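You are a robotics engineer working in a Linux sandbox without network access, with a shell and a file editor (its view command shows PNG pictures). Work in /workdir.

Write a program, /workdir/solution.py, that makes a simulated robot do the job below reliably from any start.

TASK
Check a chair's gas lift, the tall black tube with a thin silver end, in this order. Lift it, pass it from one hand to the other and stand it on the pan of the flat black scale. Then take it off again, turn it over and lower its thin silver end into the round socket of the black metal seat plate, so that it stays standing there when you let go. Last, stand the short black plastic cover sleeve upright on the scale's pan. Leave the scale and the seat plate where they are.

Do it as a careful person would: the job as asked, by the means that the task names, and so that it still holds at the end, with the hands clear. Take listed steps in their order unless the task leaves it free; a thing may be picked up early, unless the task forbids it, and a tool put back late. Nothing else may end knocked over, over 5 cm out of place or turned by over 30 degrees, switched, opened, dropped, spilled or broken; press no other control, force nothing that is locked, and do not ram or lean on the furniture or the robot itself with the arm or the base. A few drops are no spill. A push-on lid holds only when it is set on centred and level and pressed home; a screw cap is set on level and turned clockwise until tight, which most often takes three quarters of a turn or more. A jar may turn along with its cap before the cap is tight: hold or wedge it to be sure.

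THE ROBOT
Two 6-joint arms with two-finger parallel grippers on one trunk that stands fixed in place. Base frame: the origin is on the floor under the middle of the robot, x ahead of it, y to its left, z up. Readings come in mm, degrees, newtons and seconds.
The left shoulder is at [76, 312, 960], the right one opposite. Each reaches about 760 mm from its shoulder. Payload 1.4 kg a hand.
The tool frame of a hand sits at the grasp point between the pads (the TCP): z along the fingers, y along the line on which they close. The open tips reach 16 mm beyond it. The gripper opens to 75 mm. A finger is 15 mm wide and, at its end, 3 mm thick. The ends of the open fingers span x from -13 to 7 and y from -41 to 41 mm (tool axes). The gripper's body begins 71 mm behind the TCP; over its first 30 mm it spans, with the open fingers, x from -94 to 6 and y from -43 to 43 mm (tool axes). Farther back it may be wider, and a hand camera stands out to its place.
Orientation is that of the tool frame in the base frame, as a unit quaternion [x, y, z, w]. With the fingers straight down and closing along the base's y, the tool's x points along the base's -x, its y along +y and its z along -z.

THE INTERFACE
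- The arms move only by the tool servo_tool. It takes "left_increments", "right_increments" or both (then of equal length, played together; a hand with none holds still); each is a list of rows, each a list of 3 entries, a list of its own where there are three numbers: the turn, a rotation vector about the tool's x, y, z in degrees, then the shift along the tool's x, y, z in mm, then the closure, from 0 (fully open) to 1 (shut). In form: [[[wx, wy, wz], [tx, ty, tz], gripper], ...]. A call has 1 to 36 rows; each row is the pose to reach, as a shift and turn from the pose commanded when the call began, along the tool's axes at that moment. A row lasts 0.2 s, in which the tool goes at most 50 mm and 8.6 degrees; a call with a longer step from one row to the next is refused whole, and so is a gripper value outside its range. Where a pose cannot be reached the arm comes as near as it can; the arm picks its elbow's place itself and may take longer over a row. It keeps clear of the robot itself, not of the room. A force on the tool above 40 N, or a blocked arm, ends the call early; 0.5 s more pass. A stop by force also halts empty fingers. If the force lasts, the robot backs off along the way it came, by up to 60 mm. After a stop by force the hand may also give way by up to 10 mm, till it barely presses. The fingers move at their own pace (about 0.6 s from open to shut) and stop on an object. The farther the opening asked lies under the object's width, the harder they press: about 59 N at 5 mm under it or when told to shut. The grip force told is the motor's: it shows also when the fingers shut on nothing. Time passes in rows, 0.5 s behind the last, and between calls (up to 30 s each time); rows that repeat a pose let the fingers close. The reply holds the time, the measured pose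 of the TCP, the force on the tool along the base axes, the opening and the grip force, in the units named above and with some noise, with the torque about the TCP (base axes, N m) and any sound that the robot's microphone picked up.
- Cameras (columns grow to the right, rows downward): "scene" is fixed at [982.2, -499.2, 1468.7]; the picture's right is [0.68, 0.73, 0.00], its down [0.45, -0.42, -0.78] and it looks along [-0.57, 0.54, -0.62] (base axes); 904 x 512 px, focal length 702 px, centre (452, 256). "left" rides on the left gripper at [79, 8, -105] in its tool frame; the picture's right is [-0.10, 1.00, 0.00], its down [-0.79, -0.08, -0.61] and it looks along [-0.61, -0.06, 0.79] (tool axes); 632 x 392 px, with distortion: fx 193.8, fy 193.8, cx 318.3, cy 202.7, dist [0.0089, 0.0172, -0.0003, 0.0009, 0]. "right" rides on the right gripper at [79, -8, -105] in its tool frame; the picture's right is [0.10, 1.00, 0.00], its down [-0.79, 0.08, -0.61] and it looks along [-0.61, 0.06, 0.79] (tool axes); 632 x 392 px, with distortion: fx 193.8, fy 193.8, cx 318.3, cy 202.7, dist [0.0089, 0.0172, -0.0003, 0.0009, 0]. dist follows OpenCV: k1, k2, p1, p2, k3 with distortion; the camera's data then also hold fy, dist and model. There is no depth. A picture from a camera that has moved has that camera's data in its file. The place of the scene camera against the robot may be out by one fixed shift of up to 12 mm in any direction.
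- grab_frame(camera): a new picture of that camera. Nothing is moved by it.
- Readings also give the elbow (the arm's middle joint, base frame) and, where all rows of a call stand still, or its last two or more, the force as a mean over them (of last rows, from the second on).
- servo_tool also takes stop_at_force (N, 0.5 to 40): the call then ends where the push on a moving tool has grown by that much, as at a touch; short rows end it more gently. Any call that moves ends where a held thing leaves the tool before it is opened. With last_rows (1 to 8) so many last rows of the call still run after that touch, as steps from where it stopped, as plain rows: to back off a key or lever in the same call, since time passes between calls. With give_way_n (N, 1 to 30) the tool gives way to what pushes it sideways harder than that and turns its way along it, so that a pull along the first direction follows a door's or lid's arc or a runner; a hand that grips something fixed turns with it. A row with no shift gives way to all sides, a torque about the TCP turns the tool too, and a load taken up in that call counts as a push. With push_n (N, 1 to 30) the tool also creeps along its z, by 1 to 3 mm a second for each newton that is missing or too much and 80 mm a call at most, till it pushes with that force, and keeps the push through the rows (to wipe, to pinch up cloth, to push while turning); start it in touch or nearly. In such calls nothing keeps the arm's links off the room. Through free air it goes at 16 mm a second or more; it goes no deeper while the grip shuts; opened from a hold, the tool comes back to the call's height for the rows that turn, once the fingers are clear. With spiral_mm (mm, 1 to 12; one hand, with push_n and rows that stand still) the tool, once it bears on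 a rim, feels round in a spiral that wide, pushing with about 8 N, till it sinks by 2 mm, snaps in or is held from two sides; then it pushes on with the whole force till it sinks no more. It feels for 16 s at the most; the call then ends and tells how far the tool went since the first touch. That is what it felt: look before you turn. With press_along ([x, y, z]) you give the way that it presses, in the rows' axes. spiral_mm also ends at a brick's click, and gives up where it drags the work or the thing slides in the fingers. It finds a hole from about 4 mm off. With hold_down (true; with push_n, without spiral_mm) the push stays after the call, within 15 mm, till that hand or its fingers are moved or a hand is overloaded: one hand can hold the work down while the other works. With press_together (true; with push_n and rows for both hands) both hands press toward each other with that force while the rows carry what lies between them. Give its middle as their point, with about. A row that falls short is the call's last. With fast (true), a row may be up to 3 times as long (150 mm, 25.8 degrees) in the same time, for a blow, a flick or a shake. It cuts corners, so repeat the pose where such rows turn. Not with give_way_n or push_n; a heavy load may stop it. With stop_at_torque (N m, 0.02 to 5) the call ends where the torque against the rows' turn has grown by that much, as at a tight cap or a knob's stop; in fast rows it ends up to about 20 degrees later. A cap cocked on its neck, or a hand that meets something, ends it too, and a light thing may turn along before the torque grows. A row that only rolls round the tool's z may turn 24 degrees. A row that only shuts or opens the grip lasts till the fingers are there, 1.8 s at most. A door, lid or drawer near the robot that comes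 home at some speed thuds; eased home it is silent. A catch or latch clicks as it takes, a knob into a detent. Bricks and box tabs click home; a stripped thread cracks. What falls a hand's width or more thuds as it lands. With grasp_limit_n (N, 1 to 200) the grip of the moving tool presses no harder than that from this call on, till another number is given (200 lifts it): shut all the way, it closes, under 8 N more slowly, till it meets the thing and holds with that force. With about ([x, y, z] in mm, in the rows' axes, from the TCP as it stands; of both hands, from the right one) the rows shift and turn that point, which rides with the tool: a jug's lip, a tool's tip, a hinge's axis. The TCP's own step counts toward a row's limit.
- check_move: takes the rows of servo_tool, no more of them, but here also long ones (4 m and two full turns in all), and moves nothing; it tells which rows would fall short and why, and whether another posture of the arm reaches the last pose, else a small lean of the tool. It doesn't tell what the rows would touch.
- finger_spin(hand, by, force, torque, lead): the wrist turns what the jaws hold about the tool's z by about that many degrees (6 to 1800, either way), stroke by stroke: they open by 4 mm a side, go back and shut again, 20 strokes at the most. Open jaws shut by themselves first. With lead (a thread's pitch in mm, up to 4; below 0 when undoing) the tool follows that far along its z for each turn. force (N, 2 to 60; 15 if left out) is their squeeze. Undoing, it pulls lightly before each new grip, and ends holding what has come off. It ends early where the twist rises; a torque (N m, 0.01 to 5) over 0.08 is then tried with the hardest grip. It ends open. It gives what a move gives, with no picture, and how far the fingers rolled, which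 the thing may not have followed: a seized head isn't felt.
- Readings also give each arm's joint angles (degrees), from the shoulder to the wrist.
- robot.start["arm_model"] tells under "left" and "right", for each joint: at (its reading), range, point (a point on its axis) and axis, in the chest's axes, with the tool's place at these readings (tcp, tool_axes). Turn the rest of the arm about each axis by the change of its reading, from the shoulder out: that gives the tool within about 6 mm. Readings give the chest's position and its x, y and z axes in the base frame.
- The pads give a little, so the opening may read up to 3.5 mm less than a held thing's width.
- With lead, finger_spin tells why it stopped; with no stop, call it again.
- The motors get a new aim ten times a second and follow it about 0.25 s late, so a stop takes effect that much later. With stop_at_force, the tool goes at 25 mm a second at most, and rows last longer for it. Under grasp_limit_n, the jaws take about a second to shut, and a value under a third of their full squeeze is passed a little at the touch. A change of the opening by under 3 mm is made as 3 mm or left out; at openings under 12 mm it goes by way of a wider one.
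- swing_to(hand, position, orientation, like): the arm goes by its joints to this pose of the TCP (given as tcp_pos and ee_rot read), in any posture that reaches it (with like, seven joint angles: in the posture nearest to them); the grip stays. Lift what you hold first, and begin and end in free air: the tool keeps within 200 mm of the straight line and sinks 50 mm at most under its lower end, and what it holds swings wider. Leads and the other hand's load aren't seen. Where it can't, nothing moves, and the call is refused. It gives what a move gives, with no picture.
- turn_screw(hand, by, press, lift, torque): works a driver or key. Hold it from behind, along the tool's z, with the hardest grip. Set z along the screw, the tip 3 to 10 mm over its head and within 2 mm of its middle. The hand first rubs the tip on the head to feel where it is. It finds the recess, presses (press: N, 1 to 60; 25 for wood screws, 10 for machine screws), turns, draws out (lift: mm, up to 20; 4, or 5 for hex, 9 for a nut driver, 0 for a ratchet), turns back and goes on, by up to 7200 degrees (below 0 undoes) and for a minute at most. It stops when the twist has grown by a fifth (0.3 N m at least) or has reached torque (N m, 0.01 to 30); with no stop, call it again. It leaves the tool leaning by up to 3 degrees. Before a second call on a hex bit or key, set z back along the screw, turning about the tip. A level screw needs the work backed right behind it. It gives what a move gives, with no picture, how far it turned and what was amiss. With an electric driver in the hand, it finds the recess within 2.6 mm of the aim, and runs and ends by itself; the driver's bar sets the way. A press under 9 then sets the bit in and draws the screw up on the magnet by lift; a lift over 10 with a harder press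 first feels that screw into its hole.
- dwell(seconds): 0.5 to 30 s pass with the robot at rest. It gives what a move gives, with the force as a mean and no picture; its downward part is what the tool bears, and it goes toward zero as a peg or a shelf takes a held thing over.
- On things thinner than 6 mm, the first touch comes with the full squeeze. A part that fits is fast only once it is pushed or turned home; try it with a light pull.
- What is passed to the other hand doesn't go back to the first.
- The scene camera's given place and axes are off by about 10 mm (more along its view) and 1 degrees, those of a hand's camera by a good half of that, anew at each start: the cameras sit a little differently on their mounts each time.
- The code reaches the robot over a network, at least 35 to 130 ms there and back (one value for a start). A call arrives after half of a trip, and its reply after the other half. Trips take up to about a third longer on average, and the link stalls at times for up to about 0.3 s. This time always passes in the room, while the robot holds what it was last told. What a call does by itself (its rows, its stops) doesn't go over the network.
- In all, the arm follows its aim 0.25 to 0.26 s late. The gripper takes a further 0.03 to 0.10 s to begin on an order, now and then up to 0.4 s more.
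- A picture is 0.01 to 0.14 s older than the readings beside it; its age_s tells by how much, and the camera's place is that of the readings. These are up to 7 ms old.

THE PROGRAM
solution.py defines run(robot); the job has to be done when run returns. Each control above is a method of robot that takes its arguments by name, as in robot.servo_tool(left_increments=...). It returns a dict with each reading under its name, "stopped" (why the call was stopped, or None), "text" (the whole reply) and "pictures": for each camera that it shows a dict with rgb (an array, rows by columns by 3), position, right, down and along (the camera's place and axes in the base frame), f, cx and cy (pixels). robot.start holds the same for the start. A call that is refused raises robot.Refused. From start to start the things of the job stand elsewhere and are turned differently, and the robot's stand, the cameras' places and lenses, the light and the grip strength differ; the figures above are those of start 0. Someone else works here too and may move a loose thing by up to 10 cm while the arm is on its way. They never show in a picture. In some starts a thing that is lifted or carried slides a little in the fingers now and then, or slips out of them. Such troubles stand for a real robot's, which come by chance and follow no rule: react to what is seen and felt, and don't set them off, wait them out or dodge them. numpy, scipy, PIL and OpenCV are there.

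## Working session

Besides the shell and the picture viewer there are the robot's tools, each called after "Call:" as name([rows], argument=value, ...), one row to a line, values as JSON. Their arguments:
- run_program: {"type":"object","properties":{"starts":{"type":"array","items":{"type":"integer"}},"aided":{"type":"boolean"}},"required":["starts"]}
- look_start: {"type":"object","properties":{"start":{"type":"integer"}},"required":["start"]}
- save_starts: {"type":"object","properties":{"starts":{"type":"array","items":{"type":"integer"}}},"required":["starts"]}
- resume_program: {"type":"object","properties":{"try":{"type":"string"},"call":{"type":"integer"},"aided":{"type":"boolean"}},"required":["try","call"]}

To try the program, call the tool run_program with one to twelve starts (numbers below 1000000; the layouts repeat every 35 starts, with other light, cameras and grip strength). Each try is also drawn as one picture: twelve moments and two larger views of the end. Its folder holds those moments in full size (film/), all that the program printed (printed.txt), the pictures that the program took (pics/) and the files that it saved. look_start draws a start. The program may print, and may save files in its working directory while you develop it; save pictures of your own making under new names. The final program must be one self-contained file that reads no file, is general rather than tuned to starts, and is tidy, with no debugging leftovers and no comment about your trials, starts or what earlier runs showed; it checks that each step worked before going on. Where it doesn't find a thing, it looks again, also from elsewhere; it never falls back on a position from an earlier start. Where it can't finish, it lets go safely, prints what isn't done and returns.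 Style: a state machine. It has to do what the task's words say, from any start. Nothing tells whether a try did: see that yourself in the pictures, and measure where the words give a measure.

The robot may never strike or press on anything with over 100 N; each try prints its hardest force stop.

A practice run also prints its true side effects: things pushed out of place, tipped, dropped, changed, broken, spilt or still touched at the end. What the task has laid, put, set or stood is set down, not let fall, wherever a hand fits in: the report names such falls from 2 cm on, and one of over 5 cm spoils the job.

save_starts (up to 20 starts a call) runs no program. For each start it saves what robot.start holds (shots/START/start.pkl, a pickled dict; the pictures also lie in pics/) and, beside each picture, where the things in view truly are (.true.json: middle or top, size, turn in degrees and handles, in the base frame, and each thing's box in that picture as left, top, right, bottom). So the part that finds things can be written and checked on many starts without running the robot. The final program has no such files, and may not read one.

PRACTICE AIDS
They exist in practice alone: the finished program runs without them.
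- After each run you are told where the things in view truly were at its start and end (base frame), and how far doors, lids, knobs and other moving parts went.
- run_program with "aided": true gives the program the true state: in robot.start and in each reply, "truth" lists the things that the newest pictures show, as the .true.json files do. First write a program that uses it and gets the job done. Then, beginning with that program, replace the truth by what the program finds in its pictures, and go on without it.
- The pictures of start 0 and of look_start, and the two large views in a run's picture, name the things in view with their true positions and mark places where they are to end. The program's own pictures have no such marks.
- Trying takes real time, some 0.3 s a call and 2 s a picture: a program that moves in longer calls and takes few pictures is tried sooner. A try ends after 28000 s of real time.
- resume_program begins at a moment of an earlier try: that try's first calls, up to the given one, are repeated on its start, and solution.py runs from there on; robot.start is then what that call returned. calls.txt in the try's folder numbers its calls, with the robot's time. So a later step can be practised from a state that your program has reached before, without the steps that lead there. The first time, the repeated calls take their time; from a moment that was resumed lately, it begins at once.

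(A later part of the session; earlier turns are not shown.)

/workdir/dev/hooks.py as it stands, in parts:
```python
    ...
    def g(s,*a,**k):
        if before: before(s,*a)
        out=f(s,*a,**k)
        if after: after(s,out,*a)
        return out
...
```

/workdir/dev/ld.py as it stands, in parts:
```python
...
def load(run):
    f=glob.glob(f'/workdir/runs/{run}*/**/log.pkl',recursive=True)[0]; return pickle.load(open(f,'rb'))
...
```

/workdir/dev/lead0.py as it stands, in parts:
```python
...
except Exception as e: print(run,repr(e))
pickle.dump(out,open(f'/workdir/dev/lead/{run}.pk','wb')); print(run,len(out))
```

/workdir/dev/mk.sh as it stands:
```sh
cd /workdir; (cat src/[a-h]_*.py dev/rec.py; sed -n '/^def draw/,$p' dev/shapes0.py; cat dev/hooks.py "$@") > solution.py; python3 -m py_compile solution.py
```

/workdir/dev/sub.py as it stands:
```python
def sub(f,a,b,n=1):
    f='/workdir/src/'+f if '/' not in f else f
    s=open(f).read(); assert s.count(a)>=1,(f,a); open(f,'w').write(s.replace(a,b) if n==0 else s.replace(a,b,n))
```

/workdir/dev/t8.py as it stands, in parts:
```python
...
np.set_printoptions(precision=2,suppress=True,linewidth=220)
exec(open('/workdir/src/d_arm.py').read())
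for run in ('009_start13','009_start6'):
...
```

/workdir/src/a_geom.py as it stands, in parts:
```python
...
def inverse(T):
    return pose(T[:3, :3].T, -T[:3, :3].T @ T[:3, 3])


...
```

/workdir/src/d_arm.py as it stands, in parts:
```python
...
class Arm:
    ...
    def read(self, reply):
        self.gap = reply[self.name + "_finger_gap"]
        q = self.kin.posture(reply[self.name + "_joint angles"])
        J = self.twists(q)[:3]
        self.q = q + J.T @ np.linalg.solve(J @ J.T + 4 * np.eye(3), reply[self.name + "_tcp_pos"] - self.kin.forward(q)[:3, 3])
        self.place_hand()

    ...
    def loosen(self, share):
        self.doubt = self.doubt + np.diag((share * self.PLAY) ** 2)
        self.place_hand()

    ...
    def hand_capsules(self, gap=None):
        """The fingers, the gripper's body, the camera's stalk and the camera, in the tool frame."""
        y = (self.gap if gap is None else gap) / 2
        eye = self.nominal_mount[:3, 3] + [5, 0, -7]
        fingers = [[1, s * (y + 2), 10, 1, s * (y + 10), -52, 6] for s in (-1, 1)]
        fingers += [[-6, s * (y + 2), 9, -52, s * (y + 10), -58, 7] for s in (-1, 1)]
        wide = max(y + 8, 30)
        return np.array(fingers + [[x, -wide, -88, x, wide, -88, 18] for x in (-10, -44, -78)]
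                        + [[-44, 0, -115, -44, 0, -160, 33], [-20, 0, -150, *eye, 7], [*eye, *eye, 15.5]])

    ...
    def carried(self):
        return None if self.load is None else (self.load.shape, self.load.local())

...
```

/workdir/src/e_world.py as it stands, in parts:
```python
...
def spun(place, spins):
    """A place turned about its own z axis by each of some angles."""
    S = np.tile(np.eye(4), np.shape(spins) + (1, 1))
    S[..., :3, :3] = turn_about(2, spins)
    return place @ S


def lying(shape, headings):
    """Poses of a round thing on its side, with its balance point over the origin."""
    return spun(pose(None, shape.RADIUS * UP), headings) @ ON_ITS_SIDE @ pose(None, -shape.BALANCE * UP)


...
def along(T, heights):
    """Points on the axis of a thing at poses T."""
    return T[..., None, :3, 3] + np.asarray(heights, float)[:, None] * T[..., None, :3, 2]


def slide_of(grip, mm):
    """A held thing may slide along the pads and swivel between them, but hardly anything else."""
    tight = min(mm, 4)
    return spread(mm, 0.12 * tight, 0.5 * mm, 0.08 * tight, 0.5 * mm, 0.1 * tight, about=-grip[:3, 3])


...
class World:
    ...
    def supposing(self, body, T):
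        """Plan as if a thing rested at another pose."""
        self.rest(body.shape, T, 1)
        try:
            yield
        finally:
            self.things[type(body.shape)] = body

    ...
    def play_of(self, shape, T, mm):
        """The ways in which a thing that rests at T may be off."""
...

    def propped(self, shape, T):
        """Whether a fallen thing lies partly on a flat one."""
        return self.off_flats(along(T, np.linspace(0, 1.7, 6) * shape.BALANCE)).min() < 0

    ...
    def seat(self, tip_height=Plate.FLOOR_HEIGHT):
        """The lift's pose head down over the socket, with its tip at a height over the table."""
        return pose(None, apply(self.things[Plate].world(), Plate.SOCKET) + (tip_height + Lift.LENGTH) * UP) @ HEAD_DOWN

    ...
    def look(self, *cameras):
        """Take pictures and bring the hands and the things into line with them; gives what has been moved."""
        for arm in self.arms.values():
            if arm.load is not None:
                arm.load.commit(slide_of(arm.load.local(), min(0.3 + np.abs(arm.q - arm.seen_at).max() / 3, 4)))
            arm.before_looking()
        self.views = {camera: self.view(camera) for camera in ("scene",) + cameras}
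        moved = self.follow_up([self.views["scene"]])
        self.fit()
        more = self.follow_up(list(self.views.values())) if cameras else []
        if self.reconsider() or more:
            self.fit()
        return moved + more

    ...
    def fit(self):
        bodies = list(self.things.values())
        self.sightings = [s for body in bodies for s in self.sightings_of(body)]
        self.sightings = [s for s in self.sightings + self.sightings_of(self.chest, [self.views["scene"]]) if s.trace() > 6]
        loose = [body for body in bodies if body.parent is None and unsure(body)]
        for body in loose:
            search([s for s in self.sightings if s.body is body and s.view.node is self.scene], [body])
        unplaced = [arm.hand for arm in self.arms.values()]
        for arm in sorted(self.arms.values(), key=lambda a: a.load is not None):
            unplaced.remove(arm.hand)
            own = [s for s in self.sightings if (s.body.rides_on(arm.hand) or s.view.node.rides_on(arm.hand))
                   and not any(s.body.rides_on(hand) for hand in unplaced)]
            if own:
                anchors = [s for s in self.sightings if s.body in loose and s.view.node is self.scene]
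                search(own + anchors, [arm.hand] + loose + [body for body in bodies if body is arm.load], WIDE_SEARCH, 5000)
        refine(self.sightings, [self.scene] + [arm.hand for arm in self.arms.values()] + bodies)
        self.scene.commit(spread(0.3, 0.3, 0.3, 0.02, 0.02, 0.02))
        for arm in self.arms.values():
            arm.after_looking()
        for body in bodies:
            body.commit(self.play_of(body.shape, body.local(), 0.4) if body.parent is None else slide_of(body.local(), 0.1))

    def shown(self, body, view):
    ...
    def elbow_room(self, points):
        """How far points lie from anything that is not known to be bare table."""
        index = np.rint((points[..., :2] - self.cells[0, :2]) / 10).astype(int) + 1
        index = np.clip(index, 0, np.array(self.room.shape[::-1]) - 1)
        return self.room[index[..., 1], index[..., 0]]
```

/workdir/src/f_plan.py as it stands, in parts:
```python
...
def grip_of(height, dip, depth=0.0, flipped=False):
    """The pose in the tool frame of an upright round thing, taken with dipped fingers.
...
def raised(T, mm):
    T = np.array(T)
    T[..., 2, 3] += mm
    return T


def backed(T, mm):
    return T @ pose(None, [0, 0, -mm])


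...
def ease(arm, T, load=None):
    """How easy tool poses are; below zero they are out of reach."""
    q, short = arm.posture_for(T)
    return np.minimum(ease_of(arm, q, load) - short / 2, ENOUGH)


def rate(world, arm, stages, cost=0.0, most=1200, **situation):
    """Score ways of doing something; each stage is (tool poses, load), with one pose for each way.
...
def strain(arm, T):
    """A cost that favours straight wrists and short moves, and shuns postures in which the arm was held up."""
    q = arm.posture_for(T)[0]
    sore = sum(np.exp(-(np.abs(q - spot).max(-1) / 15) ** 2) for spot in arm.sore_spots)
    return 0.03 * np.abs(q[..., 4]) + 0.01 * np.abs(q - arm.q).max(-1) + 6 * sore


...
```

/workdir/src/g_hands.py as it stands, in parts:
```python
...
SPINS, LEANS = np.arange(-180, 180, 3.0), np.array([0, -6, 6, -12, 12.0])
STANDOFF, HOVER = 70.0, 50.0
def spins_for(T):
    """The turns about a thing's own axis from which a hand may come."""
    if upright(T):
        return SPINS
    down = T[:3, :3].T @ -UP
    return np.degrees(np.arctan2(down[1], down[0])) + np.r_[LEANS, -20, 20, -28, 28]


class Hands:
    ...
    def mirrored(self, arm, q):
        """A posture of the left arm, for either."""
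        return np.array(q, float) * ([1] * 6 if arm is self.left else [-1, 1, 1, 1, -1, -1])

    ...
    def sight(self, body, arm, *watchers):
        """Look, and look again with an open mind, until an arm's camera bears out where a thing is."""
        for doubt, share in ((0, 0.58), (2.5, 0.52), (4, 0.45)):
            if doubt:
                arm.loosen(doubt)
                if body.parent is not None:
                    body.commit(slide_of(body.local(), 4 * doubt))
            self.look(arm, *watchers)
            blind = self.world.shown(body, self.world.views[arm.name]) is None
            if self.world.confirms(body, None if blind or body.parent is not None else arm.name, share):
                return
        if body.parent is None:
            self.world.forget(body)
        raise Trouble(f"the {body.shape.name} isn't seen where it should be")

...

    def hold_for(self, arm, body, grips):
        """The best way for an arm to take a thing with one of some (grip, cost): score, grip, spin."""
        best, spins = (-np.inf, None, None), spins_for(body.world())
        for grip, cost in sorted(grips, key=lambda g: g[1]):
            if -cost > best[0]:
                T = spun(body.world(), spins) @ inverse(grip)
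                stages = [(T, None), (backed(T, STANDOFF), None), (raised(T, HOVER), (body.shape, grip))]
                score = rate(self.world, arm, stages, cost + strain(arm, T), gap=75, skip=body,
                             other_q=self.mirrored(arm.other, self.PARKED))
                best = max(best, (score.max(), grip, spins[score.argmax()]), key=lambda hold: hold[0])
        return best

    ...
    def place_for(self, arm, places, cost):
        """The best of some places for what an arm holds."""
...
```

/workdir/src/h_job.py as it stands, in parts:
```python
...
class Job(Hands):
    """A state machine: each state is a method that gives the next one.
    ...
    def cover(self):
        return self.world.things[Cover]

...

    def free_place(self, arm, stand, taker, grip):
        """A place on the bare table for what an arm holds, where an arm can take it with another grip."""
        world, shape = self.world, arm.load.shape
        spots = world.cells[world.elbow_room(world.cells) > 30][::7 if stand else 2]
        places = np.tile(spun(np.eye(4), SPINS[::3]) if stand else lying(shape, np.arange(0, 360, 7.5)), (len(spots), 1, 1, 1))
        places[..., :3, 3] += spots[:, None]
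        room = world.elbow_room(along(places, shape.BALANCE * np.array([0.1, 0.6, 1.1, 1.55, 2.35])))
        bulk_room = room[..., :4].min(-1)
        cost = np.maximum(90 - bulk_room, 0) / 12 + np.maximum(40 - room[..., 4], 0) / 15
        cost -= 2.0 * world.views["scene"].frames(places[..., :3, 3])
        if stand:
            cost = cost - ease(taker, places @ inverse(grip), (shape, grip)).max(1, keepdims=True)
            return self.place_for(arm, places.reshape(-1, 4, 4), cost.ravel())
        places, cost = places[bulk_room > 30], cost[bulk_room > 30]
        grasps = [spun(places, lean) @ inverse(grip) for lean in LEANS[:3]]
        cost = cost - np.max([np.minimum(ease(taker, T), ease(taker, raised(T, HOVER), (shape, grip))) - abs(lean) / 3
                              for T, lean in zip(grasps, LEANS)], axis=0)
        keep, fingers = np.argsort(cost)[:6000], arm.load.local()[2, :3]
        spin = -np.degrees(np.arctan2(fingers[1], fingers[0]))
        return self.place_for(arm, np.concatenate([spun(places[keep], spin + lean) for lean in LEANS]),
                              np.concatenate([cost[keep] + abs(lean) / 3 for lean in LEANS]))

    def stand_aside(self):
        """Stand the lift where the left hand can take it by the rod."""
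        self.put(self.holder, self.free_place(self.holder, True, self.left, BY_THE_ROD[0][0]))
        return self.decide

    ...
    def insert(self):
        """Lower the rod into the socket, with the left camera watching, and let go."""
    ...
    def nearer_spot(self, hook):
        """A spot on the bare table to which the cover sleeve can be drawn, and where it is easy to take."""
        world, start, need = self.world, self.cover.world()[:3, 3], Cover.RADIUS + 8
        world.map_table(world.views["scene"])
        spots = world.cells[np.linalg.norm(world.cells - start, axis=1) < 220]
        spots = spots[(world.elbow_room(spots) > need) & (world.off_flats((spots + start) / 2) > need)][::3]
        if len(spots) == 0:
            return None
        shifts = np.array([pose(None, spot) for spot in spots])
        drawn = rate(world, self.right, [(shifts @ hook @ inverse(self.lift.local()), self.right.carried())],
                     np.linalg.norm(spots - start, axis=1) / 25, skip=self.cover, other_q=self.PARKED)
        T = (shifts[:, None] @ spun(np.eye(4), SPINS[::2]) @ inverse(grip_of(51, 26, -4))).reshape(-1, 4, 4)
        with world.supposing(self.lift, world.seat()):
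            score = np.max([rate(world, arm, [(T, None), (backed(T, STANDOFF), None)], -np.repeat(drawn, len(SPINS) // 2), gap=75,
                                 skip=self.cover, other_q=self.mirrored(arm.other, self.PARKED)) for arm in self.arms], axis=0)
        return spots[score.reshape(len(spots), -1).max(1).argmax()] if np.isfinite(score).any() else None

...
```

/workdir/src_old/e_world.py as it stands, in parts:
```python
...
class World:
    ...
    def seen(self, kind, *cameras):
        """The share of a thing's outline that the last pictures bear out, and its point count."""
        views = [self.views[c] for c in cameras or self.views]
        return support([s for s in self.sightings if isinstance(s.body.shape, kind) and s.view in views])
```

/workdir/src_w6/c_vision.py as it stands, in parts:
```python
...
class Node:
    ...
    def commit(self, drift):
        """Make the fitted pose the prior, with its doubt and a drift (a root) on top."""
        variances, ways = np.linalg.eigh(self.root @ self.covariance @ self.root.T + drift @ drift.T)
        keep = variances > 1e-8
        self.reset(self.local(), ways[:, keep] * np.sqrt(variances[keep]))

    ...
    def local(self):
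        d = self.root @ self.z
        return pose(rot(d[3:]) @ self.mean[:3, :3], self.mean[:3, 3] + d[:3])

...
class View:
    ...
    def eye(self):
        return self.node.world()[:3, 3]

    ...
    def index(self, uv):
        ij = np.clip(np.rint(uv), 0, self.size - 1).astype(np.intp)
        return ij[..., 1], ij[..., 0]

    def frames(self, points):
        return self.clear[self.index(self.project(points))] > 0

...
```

View /tmp/a.png

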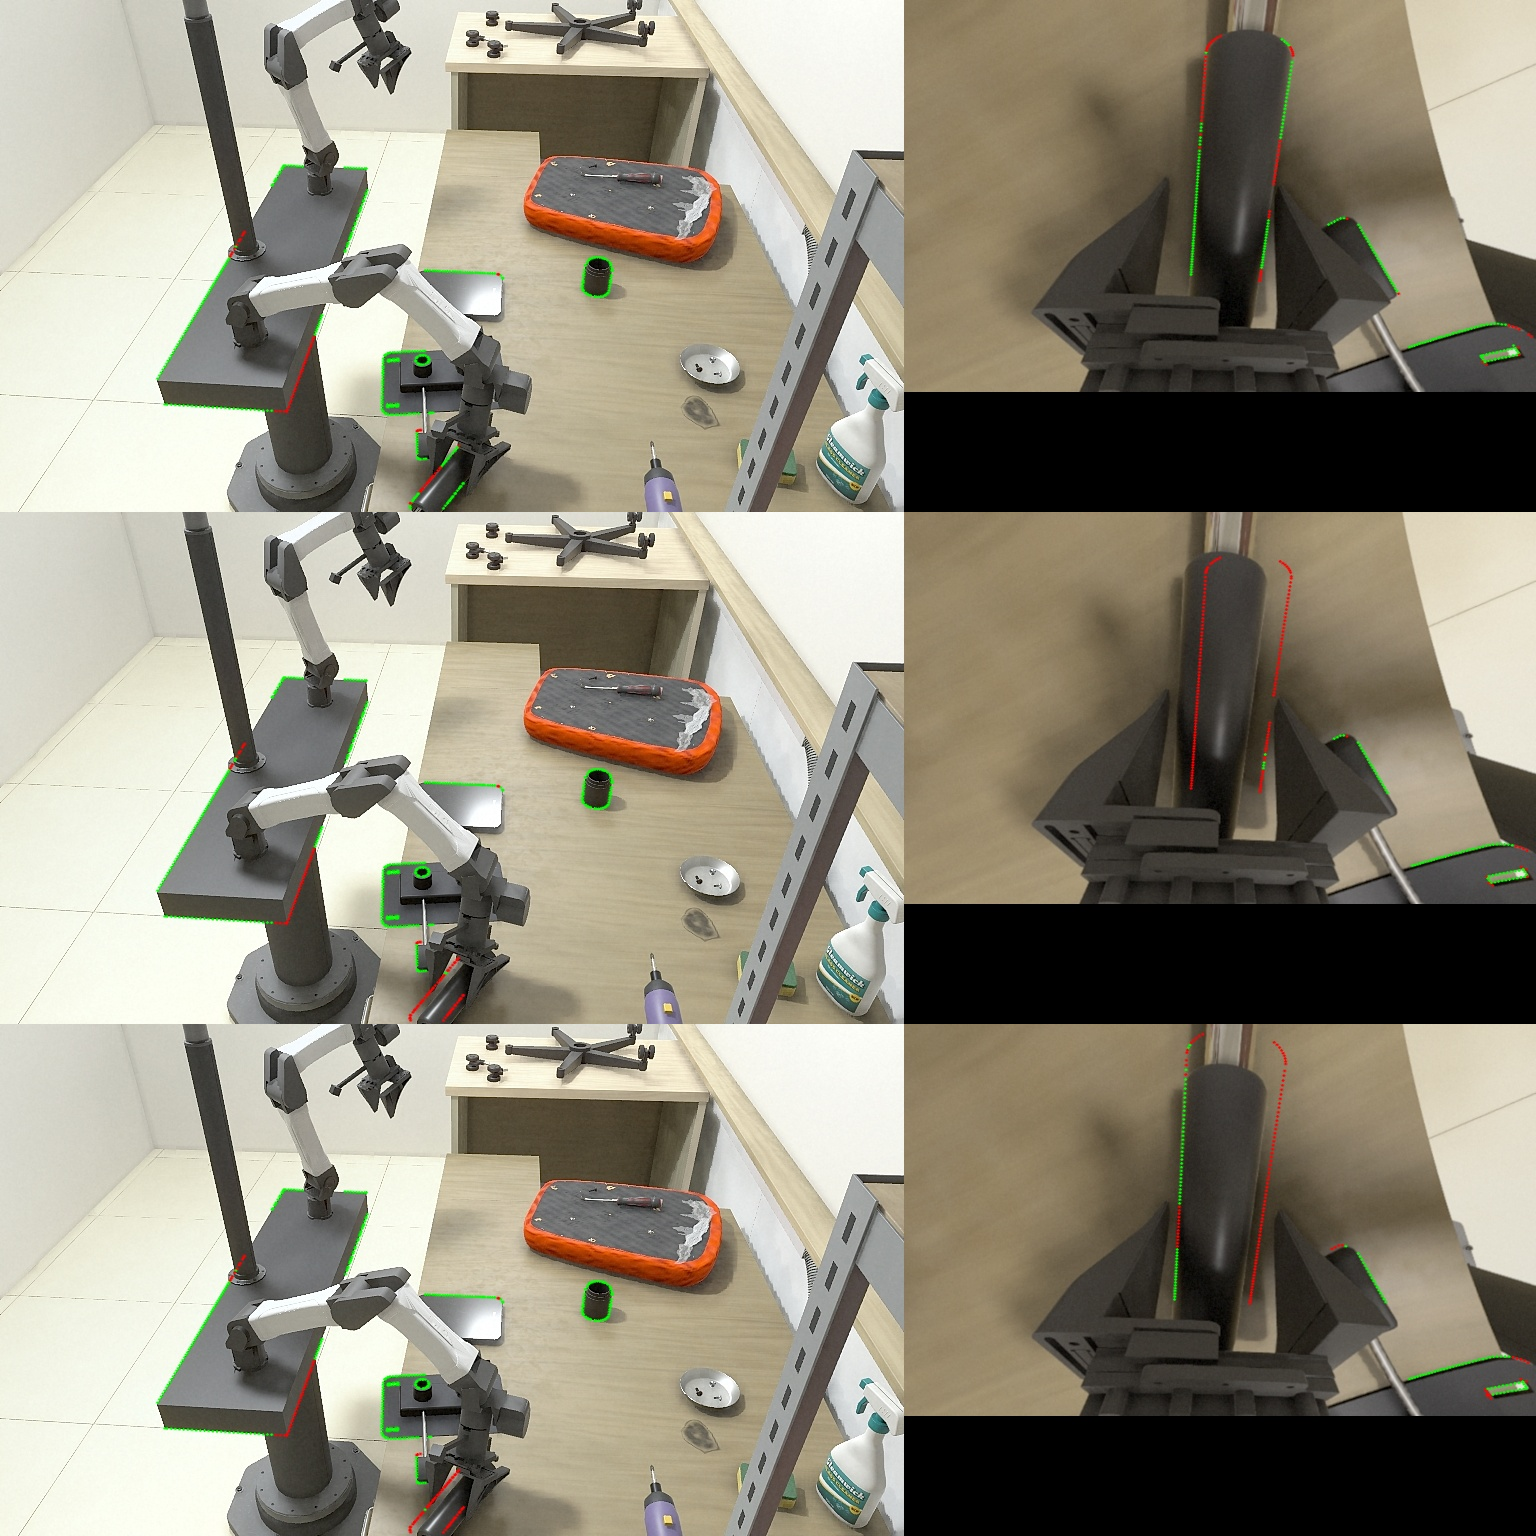

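```bash
cd /workdir; cat > /tmp/e.py <<'E'
import sys; sys.path.insert(0,'/workdir/dev')
from sub import sub
sub('d_arm.py','[[1, s * (y + 2), 10, 1, s * (y + 10), -52, 6]','[[1, s * (y + 2), 10, 3, s * (y + 14), -55, 6]')
sub('d_arm.py','[[-6, s * (y + 2), 9, -52, s * (y + 10), -58, 7]','[[-6, s * (y + 2), 9, -52, s * (y + 14), -60, 7]')
sub('g_hands.py','''                if body.parent is not None:
                    body.commit(slide_of(body.local(), 4 * doubt))
''','''                self.world.loosen(body, 4 * doubt)
''')
sub('e_world.py','''            body.commit(self.play_of(body.shape, body.local(), 0.4) if body.parent is None else slide_of(body.local(), 0.1))
''','''            self.loosen(body, 0.4 if body.parent is None else 0.1)
''')
sub('e_world.py','''                arm.load.commit(slide_of(arm.load.local(), min(0.3 + np.abs(arm.q - arm.seen_at).max() / 3, 4)))
''','''                self.loosen(arm.load, min(0.3 + np.abs(arm.q - arm.seen_at).max() / 3, 4))
''')
sub('e_world.py','''    def propped(self''','''    def loosen(self, body, mm):
        """Allow that a thing, at rest or held, has moved by some mm since it was seen."""
        body.commit(self.play_of(body.shape, body.local(), mm) if body.parent is None else slide_of(body.local(), mm))

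    def propped(self''')
s=open('/workdir/src/h_job.py').read()
a=s.index('    def free_place(self'); b=s.index('    def stand_aside(self):')
s=s[:a]+'''    def free_place(self, arm, stand, taker, grip):
        """A place on the bare table for what an arm holds, where an arm can take it with another grip."""
        world, shape = self.world, arm.load.shape
        spots = world.cells[world.elbow_room(world.cells) > 30][::7 if stand else 2]
        places = np.tile(spun(np.eye(4), SPINS[::3]) if stand else lying(shape, np.arange(0, 360, 7.5)), (len(spots), 1, 1, 1))
        places[..., :3, 3] += spots[:, None]
        room = world.elbow_room(along(places, shape.BALANCE * np.array([0.1, 0.6, 1.1, 1.55, 2.35])))
        bulk_room = room[..., :4].min(-1)
        cost = np.maximum(100 - bulk_room, 0) / 8 + np.maximum(40 - room[..., 4], 0) / 15
        cost -= 2.0 * world.views["scene"].frames(places[..., :3, 3])
        if stand:
            cost = cost - ease(taker, places @ inverse(grip), (shape, grip)).max(1, keepdims=True)
            return self.place_for(arm, places.reshape(-1, 4, 4), cost.ravel())
        places, cost, fingers = places[bulk_room > 30], cost[bulk_room > 30], arm.load.local()[2, :3]
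        spin = -np.degrees(np.arctan2(fingers[1], fingers[0]))
        laid = np.max([ease(arm, spun(places, spin + lean) @ inverse(arm.load.local()), arm.carried()) for lean in LEANS[:3]], axis=0)
        cost -= np.max([self.rate_hold(taker, spun(places, lean), shape, grip, cost - laid + abs(lean) / 3) + cost - laid
                        for lean in LEANS[:3]], axis=0)
        keep = np.argsort(cost - laid)[:1500]
        return self.place_for(arm, np.concatenate([spun(places[keep], spin + lean) for lean in LEANS]),
                              np.concatenate([cost[keep] + abs(lean) / 3 for lean in LEANS]))

'''+s[b:]
open('/workdir/src/h_job.py','w').write(s)
sub('g_hands.py','''    def hold_for(self, arm, body, grips):
        """The best way for an arm to take a thing with one of some (grip, cost): score, grip, spin."""
        best, spins = (-np.inf, None, None), spins_for(body.world())
        for grip, cost in sorted(grips, key=lambda g: g[1]):
            if -cost > best[0]:
                T = spun(body.world(), spins) @ inverse(grip)
                stages = [(T, None), (backed(T, STANDOFF), None), (raised(T, HOVER), (body.shape, grip))]
                score = rate(self.world, arm, stages, cost + strain(arm, T), gap=75, skip=body,
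                             other_q=self.mirrored(arm.other, self.PARKED))
                best''','''    def rate_hold(self, arm, places, shape, grip, cost):
        """Score taking a thing with a grip, and lifting it, were it at each of some places."""
        T = places @ inverse(grip)
        stages = [(T, None), (backed(T, STANDOFF), None), (raised(T, HOVER), (shape, grip))]
        return rate(self.world, arm, stages, cost + strain(arm, T), gap=75, skip=self.world.things[type(shape)],
                    other_q=self.mirrored(arm.other, self.PARKED))

    def hold_for(self, arm, body, grips):
        """The best way for an arm to take a thing with one of some (grip, cost): score, grip, spin."""
        best, spins = (-np.inf, None, None), spins_for(body.world())
        for grip, cost in sorted(grips, key=lambda g: g[1]):
            if -cost > best[0]:
                score = self.rate_hold(arm, spun(body.world(), spins), body.shape, grip, cost)
                best''')
sub('h_job.py','''        T = (shifts[:, None] @ spun(np.eye(4), SPINS[::2]) @ inverse(grip_of(51, 26, -4))).reshape(-1, 4, 4)
        with world.supposing(self.lift, world.seat()):
            score = np.max([rate(world, arm, [(T, None), (backed(T, STANDOFF), None)], -np.repeat(drawn, len(SPINS) // 2), gap=75,
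                                 skip=self.cover, other_q=self.mirrored(arm.other, self.PARKED)) for arm in self.arms], axis=0)
        return spots[score.reshape(len(spots), -1).max(1).argmax()] if np.isfinite(score).any() else None''',
'''        places, cost = (shifts[:, None] @ spun(np.eye(4), SPINS)).reshape(-1, 4, 4), np.repeat(-drawn, len(SPINS))
        with world.supposing(self.lift, world.seat()):
            score = np.max([self.rate_hold(arm, places, self.cover.shape, grip_of(51, 26, -4), cost) for arm in self.arms], axis=0)
        return places[score.argmax(), :3, 3] if np.isfinite(score).any() else None''')
E
python3 /tmp/e.py; cd dev; seq 0 34 | xargs -P 2 -n 1 python3 fake.py | sed 's/^\([0-9]*\) l:235[^@]*@[^@]*@/\1 @/'
```

```text
1 @324,-687 e23 | r:112/-18/-2 e20 | @504,-388 e34 | l:51/26/-4 e14 | @508,-88 e31 c0 10s
0 @492,-494 e18 | r:112/-11/-2 e20 | FETCH [-70.  59.] lean 153 | @401,-254 e15 | l:51/26/3 e15 | @472,40 e34 c0 11s
3 @479,-446 e21 | r:112/-18/-2 e24 | @397,-220 e18 | l:34/45/3 e26 | @414,90 e41 c0 6s
2 @492,-474 e21 | r:112/-18/-2 e20 | FETCH [-49. -40.] lean 168 | @478,-269 e27 | r:51/26/3 e14 | @458,19 e38 c8 11s
4 @358,-671 e18 | r:112/-18/-2 e18 | @459,-319 e24 | l:51/26/3 e14 | @491,-10 e38 c0 6s
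5 @469,-456 e20 | r:112/-18/-2 e25 | @468,-242 e25 | l:34/45/3 e17 | @444,-10 e36 c14 6s
6 @391,-454 e19 | r:112/-18/-2 e14 | @431,-276 e21 | l:60/21/-15 e6 | @493,40 e26 c0 8s
7 @340,-516 e29 | r:112/-18/-2 e36 | @507,-414 e36 | r:51/26/-15 e10 | @458,-101 e24 c0 11s
8 @338,-691 e20 | r:112/-18/-2 e18 | @575,-341 e41 | l:51/26/-10 e13 | @486,-96 e33 c27 6s
10 @502,-484 e18 | r:112/-18/-2 e18 | @434,-231 e22 | l:51/26/3 e14 | @534,-10 e34 c0 7s
9 @492,-494 e18 | r:112/-18/-2 e19 | FETCH [-59.  57.] lean 168 | @435,-271 e22 | l:51/26/3 e14 | @542,-10 e33 c0 10s
12 @502,-484 e18 | r:112/-18/-2 e18 | @528,-288 e38 | l:51/26/-15 e9 | @563,40 e36 c0 8s
11 @492,-474 e21 | r:112/-18/-2 e20 | FETCH [-60.  29.] lean 174 | @416,-256 e19 | r:51/26/3 e18 | @493,40 e35 c0 11s
14 @358,-671 e18 | r:112/-18/-2 e18 | @476,-309 e26 | r:60/21/3 e14 | @480,-92 e25 c22 9s
13 @479,-396 e27 | r:112/-18/-2 e26 | FETCH [-58.  21.] lean 150 | @514,-145 e41 | l:51/26/3 e14 | @540,40 e36 c0 11s
15 @380,-446 e38 | r:112/-11/-2 e37 | @774,-255 e16 | l:40/34/3 e19 | @522,-15 e32 c0 7s
16 @479,-466 e18 | r:112/-18/-2 e23 | @482,-271 e27 | l:60/21/3 e11 | @489,40 e30 c0 8s
17 @503,-524 e18 | r:112/-11/-2 e16 | @386,-279 e11 | l:60/21/-15 e9 | @500,-10 e31 c0 9s
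18 @463,-566 e21 | r:112/-18/-2 e17 | @456,-336 e24 | r:40/34/3 e20 | @458,-65 e43 c0 11s
20 @469,-456 e20 | r:112/-18/-2 e25 | @537,-175 e43 | l:60/21/3 e10 | @492,40 e30 c0 8s
19 @360,-546 e23 | r:112/-18/-2 e32 | FETCH [-59. -53.] lean 168 | @567,-411 e41 | r:40/34/-10 e13 | @508,-123 e42 c0 13s
21 @390,-454 e19 | r:112/-18/-2 e14 | @495,-328 e30 | r:34/45/3 e18 | @408,-29 e41 c0 5s
22 @439,-486 e19 | r:112/-18/-2 e27 | @501,-289 e32 | l:60/21/-15 e8 | @458,-43 e29 c0 8s
23 @472,-494 e20 | r:112/-18/-2 e22 | FETCH [-58.  43.] lean 168 | @596,-268 e39 | l:51/26/3 e14 | @508,-31 e35 c0 11s
24 @340,-200 e40 | r:112/-18/-2 e42 | @516,-362 e36 | r:51/26/3 e17 | @458,-4 e35 c0 8s
25 @371,-660 e22 | r:112/-18/-2 e18 | @383,-256 e15 | l:40/34/3 e14 | @489,40 e39 c0 7s
26 @492,-494 e18 | r:112/-18/-2 e19 | @390,-312 e16 | l:51/26/-15 e10 | @458,-5 e33 c0 8s
27 @502,-484 e18 | r:112/-18/-2 e18 | @466,-278 e25 | l:34/45/3 e20 | @421,40 e41 c0 5s
28 @483,-524 e20 | r:112/-18/-2 e18 | @448,-270 e23 | l:34/45/3 e17 | @426,-10 e37 c0 5s
29 @483,-524 e20 | r:112/-18/-2 e18 | @427,-251 e21 | r:34/45/-15 e15 | @458,-27 e39 c0 8s
30 @469,-436 e23 | r:112/-18/-2 e26 | @536,-247 e40 | l:51/26/-15 e9 | @457,40 e29 c0 9s
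31 @358,-671 e18 | r:112/-18/-2 e18 | @474,-318 e26 | l:40/34/3 e20 | @458,-15 e38 c0 7s
32 @308,-701 e24 | r:112/-18/-2 e19 | @413,-341 e19 | r:34/45/3 e22 | @458,-56 e39 c0 10s
33 @338,-691 e20 | r:112/-18/-2 e18 | @422,-263 e20 | r:51/26/-15 e23 | @505,-10 e38 c0 10s
34 @350,-300 e33 | r:112/-18/-2 e24 | @544,-278 e42 | r:40/34/3 e17 | @508,3 e34 c0 8s
```

```bash
cd /workdir; cat > /tmp/e.py <<'E'
import sys; sys.path.insert(0,'/workdir/dev')
from sub import sub
sub('h_job.py','''        cost -= np.max([self.rate_hold(taker, spun(places, lean), shape, grip, cost - laid + abs(lean) / 3) + cost - laid
                        for lean in LEANS[:3]], axis=0)
        keep = np.argsort(cost - laid)[:1500]
''','''        taken = np.max([self.rate_hold(taker, spun(places, lean), shape, grip, cost - laid + abs(lean) / 3)
                        for lean in LEANS[:3]], axis=0)
        keep, cost = np.argsort(-taken)[:1500], laid - taken
''')
E
python3 /tmp/e.py; cat > dev/exp6.py <<'E'
_fc,_tc=Job.fetch_cover,Job.take_cover
_un=[False]
def fetch_cover(s): return _fc(s) if _un[0] else s.insert
def take_cover(s):
    if _un[0]: return _tc(s)
    _un[0]=True; return s.unseat
Job.fetch_cover,Job.take_cover=fetch_cover,take_cover
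E
sh dev/mk.sh dev/exp6.py; cd dev; python3 fake.py 0 6
```

```text
0 l:235/40/6 e43 | r:128/18/-2 e39 | @472,40 e39 c0 | r:128/18/-2 e39 | @492,-494 e18 | r:112/-11/-2 e20 | FETCH [-70.  59.] lean 153 | @401,-254 e15 | l:51/26/3 e15 | @472,40 e34 c0 12s
6 l:235/40/6 e42 | r:128/18/-2 e37 | @493,40 e38 c0 | r:128/18/-2 e38 | @391,-454 e19 | r:112/-18/-2 e14 | @431,-276 e21 | l:60/21/-15 e6 | @493,40 e26 c0 9s
```

Call:
run_program(starts=[55,56,57,58,59,60,61,63], aided=true)

```text
start 55: the program ran to its end; ended at 430 s after 221 calls; force stops 0; side effects: none; picture: runs/024_start55/film.png
truly, at the start (base frame, mm): gas lift middle [505.0, 293.0, 860.0], turned 59.0 degrees; parts scale pan top [492.0, 40.0, 733.0], turned -90.0 degrees; gas lift socket top [537.0, -175.0, 746.0], turned 177.0 degrees; gas lift cover middle [721.0, 30.0, 746.0], turned -119.0 degrees; height lever middle [356.0, -165.0, 746.0], turned to -0.0 degrees (shut 0.0, open 6.0); parts scale tare button middle [388.0, -15.0, 734.0], slid to -0.0 (shut 0.0, open 2.0); parts scale middle [474.0, 40.0, 724.0], turned -90.0 degrees; tilt tension knob middle [532.0, -272.0, 764.0], turned to 0.0 degrees (shut 0.0, open 720.0); seat plate middle [535.0, -220.0, 746.0], turned 177.0 degrees
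truly, at the end (base frame, mm): gas lift middle [538.0, -175.0, 891.0], turned 46.0 degrees; gas lift socket top [537.0, -175.0, 746.0], turned 177.0 degrees; gas lift cover middle [499.0, 35.0, 764.0], turned -128.0 degrees
truly, parts that move: height lever turns from 0 (shut) to 6 (open) degrees: -0 at the start, -0 to -0 on the way, -0 at the end; parts scale tare button slides from 0 (shut) to 2 (open) mm: -0 at the start, -0 to -0 on the way, -0 at the end; tilt tension knob turns from 0 (shut) to 720 (open) degrees: 0 at the start, 0 to 0 on the way, 0 at the end; inner sleeve of the cover slides from 0 (shut) to 46 (open) mm: -0 at the start, -0 to -0 on the way, -0 at the end; middle sleeve of the cover slides from 0 (shut) to 46 (open) mm: -0 at the start, -0 to -0 on the way, -0 at the end; driver bit turns from 0 (shut) to 360 (open) degrees: -0 at the start, -0 to -0 on the way, -0 at the end; top drawer slides from 0 (shut) to 380 (open) mm: 0 at the start, 0 to 0 on the way, 0 at the end; pack release turns from 0 (shut) to 12 (open) degrees: -0 at the start, -0 to -0 on the way, -0 at the end
OK

start 56: the simulator could not run this start; take another

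start 57: the program ran to its end; ended at 438 s after 227 calls; force stops 0; side effects: none; picture: runs/024_start57/film.png
truly, at the start (base frame, mm): gas lift middle [461.0, 187.0, 860.0], turned -106.0 degrees; parts scale pan top [458.0, -43.0, 733.0], turned -90.0 degrees; gas lift socket top [501.0, -289.0, 746.0], turned -130.0 degrees; gas lift cover middle [745.0, 20.0, 746.0], turned 153.0 degrees; parts scale tare button middle [354.0, -98.0, 734.0], slid to -0.0 (shut 0.0, open 2.0); parts scale middle [440.0, -43.0, 724.0], turned -90.0 degrees; height lever middle [385.0, -428.0, 746.0], turned to -0.0 degrees (shut 0.0, open 6.0); seat plate middle [536.0, -318.0, 746.0], turned -130.0 degrees; tilt tension knob middle [576.0, -352.0, 764.0], turned to 0.0 degrees (shut 0.0, open 720.0)
truly, at the end (base frame, mm): gas lift middle [500.0, -290.0, 891.0], turned 167.0 degrees; gas lift socket top [500.0, -290.0, 746.0], turned -130.0 degrees; gas lift cover middle [463.0, -47.0, 764.0], turned 131.0 degrees; height lever middle [384.0, -429.0, 746.0], turned to -0.0 degrees (shut 0.0, open 6.0)
truly, parts that move: parts scale tare button slides from 0 (shut) to 2 (open) mm: -0 at the start, -0 to -0 on the way, -0 at the end; height lever turns from 0 (shut) to 6 (open) degrees: -0 at the start, -0 to -0 on the way, -0 at the end; tilt tension knob turns from 0 (shut) to 720 (open) degrees: 0 at the start, 0 to 0 on the way, 0 at the end; inner sleeve of the cover slides from 0 (shut) to 46 (open) mm: -0 at the start, -0 to -0 on the way, -0 at the end; middle sleeve of the cover slides from 0 (shut) to 46 (open) mm: -0 at the start, -0 to -0 on the way, -0 at the end; top drawer slides from 0 (shut) to 380 (open) mm: 0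 at the start, 0 to 0 on the way, 0 at the end; pack release turns from 0 (shut) to 12 (open) degrees: -0 at the start, -0 to -0 on the way, -0 at the end; driver bit turns from 0 (shut) to 360 (open) degrees: -0 at the start, -0 to -0 on the way, -0 at the end
OK

start 58: the program ran to its end; ended at 90 s after 79 calls; force stops 0; side effects: none; picture: runs/024_start58/film.png
truly, at the start (base frame, mm): gas lift middle [484.0, 108.0, 860.0], turned 88.0 degrees; parts scale pan top [508.0, -31.0, 733.0], turned -90.0 degrees; gas lift socket top [596.0, -268.0, 746.0], turned 148.0 degrees; gas lift cover middle [758.0, -1.0, 746.0], turned -70.0 degrees; height lever middle [442.0, -172.0, 746.0], turned to -0.0 degrees (shut 0.0, open 6.0); parts scale tare button middle [404.0, -86.0, 734.0], slid to -0.0 (shut 0.0, open 2.0); parts scale middle [490.0, -31.0, 724.0], turned -90.0 degrees; tilt tension knob middle [544.0, -350.0, 764.0], turned to 0.0 degrees (shut 0.0, open 720.0); seat plate middle [572.0, -306.0, 746.0], turned 148.0 degrees
truly, at the end (base frame, mm): gas lift middle [484.0, 108.0, 860.0], turned 88.0 degrees; parts scale pan top [508.0, -31.0, 733.0], turned -90.0 degrees; gas lift socket top [596.0, -268.0, 746.0], turned 148.0 degrees; gas lift cover middle [758.0, -1.0, 746.0], turned -70.0 degrees
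truly, parts that move: height lever turns from 0 (shut) to 6 (open) degrees: -0 at the start, -0 to -0 on the way, -0 at the end; parts scale tare button slides from 0 (shut) to 2 (open) mm: -0 at the start, -0 to -0 on the way, -0 at the end; tilt tension knob turns from 0 (shut) to 720 (open) degrees: 0 at the start, 0 to 0 on the way, 0 at the end
: no hand reaches the gas lift
Trouble in take_lift: no hand reaches the gas lift
Trouble in take_lift: no hand reaches the gas lift
Trouble in take_lift: no hand reaches the gas lift
Trouble in take_lift: no hand reaches the gas lift
Trouble in take_lift: no hand reaches the gas lift
Trouble in take_lift: no hand reaches the gas lift
Trouble in take_lift: no hand reaches the gas lift
Trouble in take_lift: no hand reaches the gas lift
Trouble in take_lift: no hand reaches the gas lift
Not done: passing the gas lift from hand to hand; standing it on the scale; standing it in the socket; standin

start 59: the program ran to its end; ended at 497 s after 264 calls; force stops 0; side effects: none; picture: runs/024_start59/film.png
truly, at the start (base frame, mm): gas lift middle [526.0, 244.0, 860.0], turned 79.0 degrees; parts scale pan top [458.0, -4.0, 733.0], turned -90.0 degrees; gas lift socket top [516.0, -362.0, 746.0], turned -7.0 degrees; gas lift cover middle [674.0, -26.0, 746.0], turned -18.0 degrees; parts scale tare button middle [354.0, -59.0, 734.0], slid to -0.0 (shut 0.0, open 2.0); parts scale middle [440.0, -4.0, 724.0], turned -90.0 degrees; tilt tension knob middle [527.0, -265.0, 764.0], turned to 0.0 degrees (shut 0.0, open 720.0); seat plate middle [521.0, -317.0, 746.0], turned -7.0 degrees; inner sleeve of the cover middle [674.0, -26.0, 762.0], slid to -0.0 (shut 0.0, open 46.0); middle sleeve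 of the cover middle [674.0, -26.0, 754.0], slid to -0.0 (shut 0.0, open 46.0)
truly, at the end (base frame, mm): gas lift middle [529.0, -354.0, 889.0], turned 2.0 degrees; parts scale pan top [458.0, -4.0, 733.0], turned -90.0 degrees; gas lift socket top [529.0, -354.0, 746.0], turned -5.0 degrees; gas lift cover middle [465.0, 4.0, 764.0], turned -11.0 degrees
truly, parts that move: parts scale tare button slides from 0 (shut) to 2 (open) mm: -0 at the start, -0 to -0 on the way, -0 at the end; tilt tension knob turns from 0 (shut) to 720 (open) degrees: 0 at the start, 0 to 0 on the way, 0 at the end; inner sleeve of the cover slides from 0 (shut) to 46 (open) mm: -0 at the start, -0 to -0 on the way, -0 at the end; middle sleeve of the cover slides from 0 (shut) to 46 (open) mm: -0 at the start, -0 to -0 on the way, -0 at the end; front right armrest hole slides from 0 (shut) to 0 (open) mm: -0 at the start, -0 to -0 on the way, -0 at the end; height lever turns from 0 (shut) to 6 (open) degrees: -0 at the start, -0 to -0 on the way, -0 at the end; driver bit turns from 0 (shut) to 360 (open) degrees: -0 at the start, -0 to -0 on the way, -0 at the end; direction slide slides from 0 (shut) to 12 (open) mm: 0 at the start, 0 to 0 on the way, 0 at the end
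Trouble in take_lift: stopped in row 6 (right hand): the held thing left the tool; the commanded pose is now t
Trouble in lay_down: the seat plate has been moved
Trouble in unseat: the seat plate has been moved
OK

start 60: the program ran to its end; ended at 432 s after 222 calls; force stops 0; side effects: none; picture: runs/024_start60/film.png
truly, at the start (base frame, mm): gas lift middle [492.0, 288.0, 860.0], turned 113.0 degrees; parts scale pan top [489.0, 40.0, 733.0], turned -90.0 degrees; gas lift socket top [383.0, -256.0, 746.0], turned -14.0 degrees; gas lift cover middle [663.0, 42.0, 746.0], turned 120.0 degrees; tilt tension knob middle [407.0, -162.0, 764.0], turned to 0.0 degrees (shut 0.0, open 720.0); parts scale tare button middle [385.0, -15.0, 734.0], slid to -0.0 (shut 0.0, open 2.0); seat plate middle [394.0, -212.0, 746.0], turned -14.0 degrees; parts scale middle [471.0, 40.0, 724.0], turned -90.0 degrees; height lever middle [559.0, -300.0, 746.0], turned to -0.0 degrees (shut 0.0, open 6.0)
truly, at the end (base frame, mm): gas lift middle [380.0, -256.0, 889.0], turned 7.0 degrees; parts scale pan top [489.0, 40.0, 733.0], turned -90.0 degrees; gas lift socket top [380.0, -256.0, 746.0], turned -15.0 degrees; gas lift cover middle [496.0, 34.0, 764.0], turned 132.0 degrees
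truly, parts that move: tilt tension knob turns from 0 (shut) to 720 (open) degrees: 0 at the start, 0 to 0 on the way, 0 at the end; parts scale tare button slides from 0 (shut) to 2 (open) mm: -0 at the start, -0 to -0 on the way, -0 at the end; height lever turns from 0 (shut) to 6 (open) degrees: -0 at the start, -0 to -0 on the way, -0 at the end; inner sleeve of the cover slides from 0 (shut) to 46 (open) mm: -0 at the start, -0 to -0 on the way, -0 at the end; middle sleeve of the cover slides from 0 (shut) to 46 (open) mm: -0 at the start, -0 to -0 on the way, -0 at the end; driver bit turns from 0 (shut) to 360 (open) degrees: -0 at the start, -0 to -0 on the way, -0 at the end; pack release turns from 0 (shut) to 12 (open) degrees: -0 at the start, -0 to -0 on the way, -0 at the end; driver trigger slides from 0 (shut) to 7 (open) mm: -0 at the start, -0 to -0 on the way, -0 at the end
OK

start 61: the program ran to its end; ended at 951 s after 531 calls; force stops 0; side effects: none; picture: runs/024_start61/film.png
truly, at the start (base frame, mm): gas lift middle [473.0, 186.0, 860.0], turned 18.0 degrees; parts scale pan top [458.0, -5.0, 733.0], turned -90.0 degrees; gas lift socket top [390.0, -312.0, 746.0], turned 5.0 degrees; gas lift cover middle [734.0, 36.0, 746.0], turned -40.0 degrees; tilt tension knob middle [382.0, -215.0, 764.0], turned to 0.0 degrees (shut 0.0, open 720.0); parts scale tare button middle [354.0, -60.0, 734.0], slid to -0.0 (shut 0.0, open 2.0); seat plate middle [386.0, -267.0, 746.0], turned 5.0 degrees; parts scale middle [440.0, -5.0, 724.0], turned -90.0 degrees; height lever middle [570.0, -297.0, 746.0], turned to -0.0 degrees (shut 0.0, open 6.0)
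truly, at the end (base frame, mm): gas lift middle [388.0, -312.0, 890.0], turned 86.0 degrees; gas lift socket top [388.0, -312.0, 746.0], turned 4.0 degrees; gas lift cover middle [463.0, -9.0, 764.0], turned -52.0 degrees; tilt tension knob middle [381.0, -216.0, 764.0], turned to 0.0 degrees (shut 0.0, open 720.0); seat plate middle [385.0, -268.0, 746.0], turned 4.0 degrees
truly, parts that move: tilt tension knob turns from 0 (shut) to 720 (open) degrees: 0 at the start, 0 to 0 on the way, 0 at the end; parts scale tare button slides from 0 (shut) to 2 (open) mm: -0 at the start, -0 to -0 on the way, -0 at the end; height lever turns from 0 (shut) to 6 (open) degrees: -0 at the start, -0 to -0 on the way, -0 at the end; inner sleeve of the cover slides from 0 (shut) to 46 (open) mm: -0 at the start, -0 to -0 on the way, -0 at the end; middle sleeve of the cover slides from 0 (shut) to 46 (open) mm: -0 at the start, -0 to -0 on the way, -0 at the end; top drawer slides from 0 (shut) to 380 (open) mm: 0 at the start, 0 to 0 on the way, 0 at the end; pack release turns from 0 (shut) to 12 (open) degrees: -0 at the start, -0 to -0 on the way, -0 at the end
OK

start 63: the program ran to its end; ended at 518 s after 253 calls; force stops 0; side effects: none; picture: runs/024_start63/film.png
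truly, at the start (base frame, mm): gas lift middle [404.0, 126.0, 860.0], turned -38.0 degrees; parts scale pan top [426.0, -10.0, 733.0], turned -90.0 degrees; gas lift socket top [448.0, -270.0, 746.0], turned 143.0 degrees; gas lift cover middle [625.0, 42.0, 746.0], turned -7.0 degrees; height lever middle [304.0, -160.0, 746.0], turned to -0.0 degrees (shut 0.0, open 6.0); parts scale tare button middle [322.0, -65.0, 734.0], slid to -0.0 (shut 0.0, open 2.0); parts scale middle [408.0, -10.0, 724.0], turned -90.0 degrees; tilt tension knob middle [389.0, -347.0, 764.0], turned to 0.0 degrees (shut 0.0, open 720.0); seat plate middle [421.0, -306.0, 746.0], turned 143.0 degrees; inner sleeve of the cover middle [625.0, 42.0, 762.0], slid to -0.0 (shut 0.0, open 46.0); middle sleeve of the cover middle [625.0, 42.0, 754.0], slid to -0.0 (shut 0.0, open 46.0)
truly, at the end (base frame, mm): gas lift middle [448.0, -270.0, 889.0], turned 120.0 degrees; parts scale pan top [426.0, -10.0, 733.0], turned -90.0 degrees; gas lift socket top [448.0, -270.0, 746.0], turned 143.0 degrees; gas lift cover middle [435.0, -18.0, 764.0], turned -24.0 degrees; tilt tension knob middle [389.0, -348.0, 764.0], turned to 0.0 degrees (shut 0.0, open 720.0); seat plate middle [420.0, -306.0, 746.0], turned 143.0 degrees
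truly, parts that move: height lever turns from 0 (shut) to 6 (open) degrees: -0 at the start, -0 to -0 on the way, -0 at the end; parts scale tare button slides from 0 (shut) to 2 (open) mm: -0 at the start, -0 to -0 on the way, -0 at the end; tilt tension knob turns from 0 (shut) to 720 (open) degrees: 0 at the start, 0 to 0 on the way, 0 at the end; inner sleeve of the cover slides from 0 (shut) to 46 (open) mm: -0 at the start, -0 to -0 on the way, -0 at the end; middle sleeve of the cover slides from 0 (shut) to 46 (open) mm: -0 at the start, -0 to -0 on the way, -0 at the end; top drawer slides from 0 (shut) to 380 (open) mm: 0 at the start, 0 to 0 on the way, 0 at the end; driver bit turns from 0 (shut) to 360 (open) degrees: -0 at the start, -0 to -0 on the way, -0 at the end; pack release turns from 0 (shut) to 12 (open) degrees: -0 at the start, -0 to -0 on the way, -0 at the end
Trouble in take_cover: the cover sleeve has been moved
OK
```

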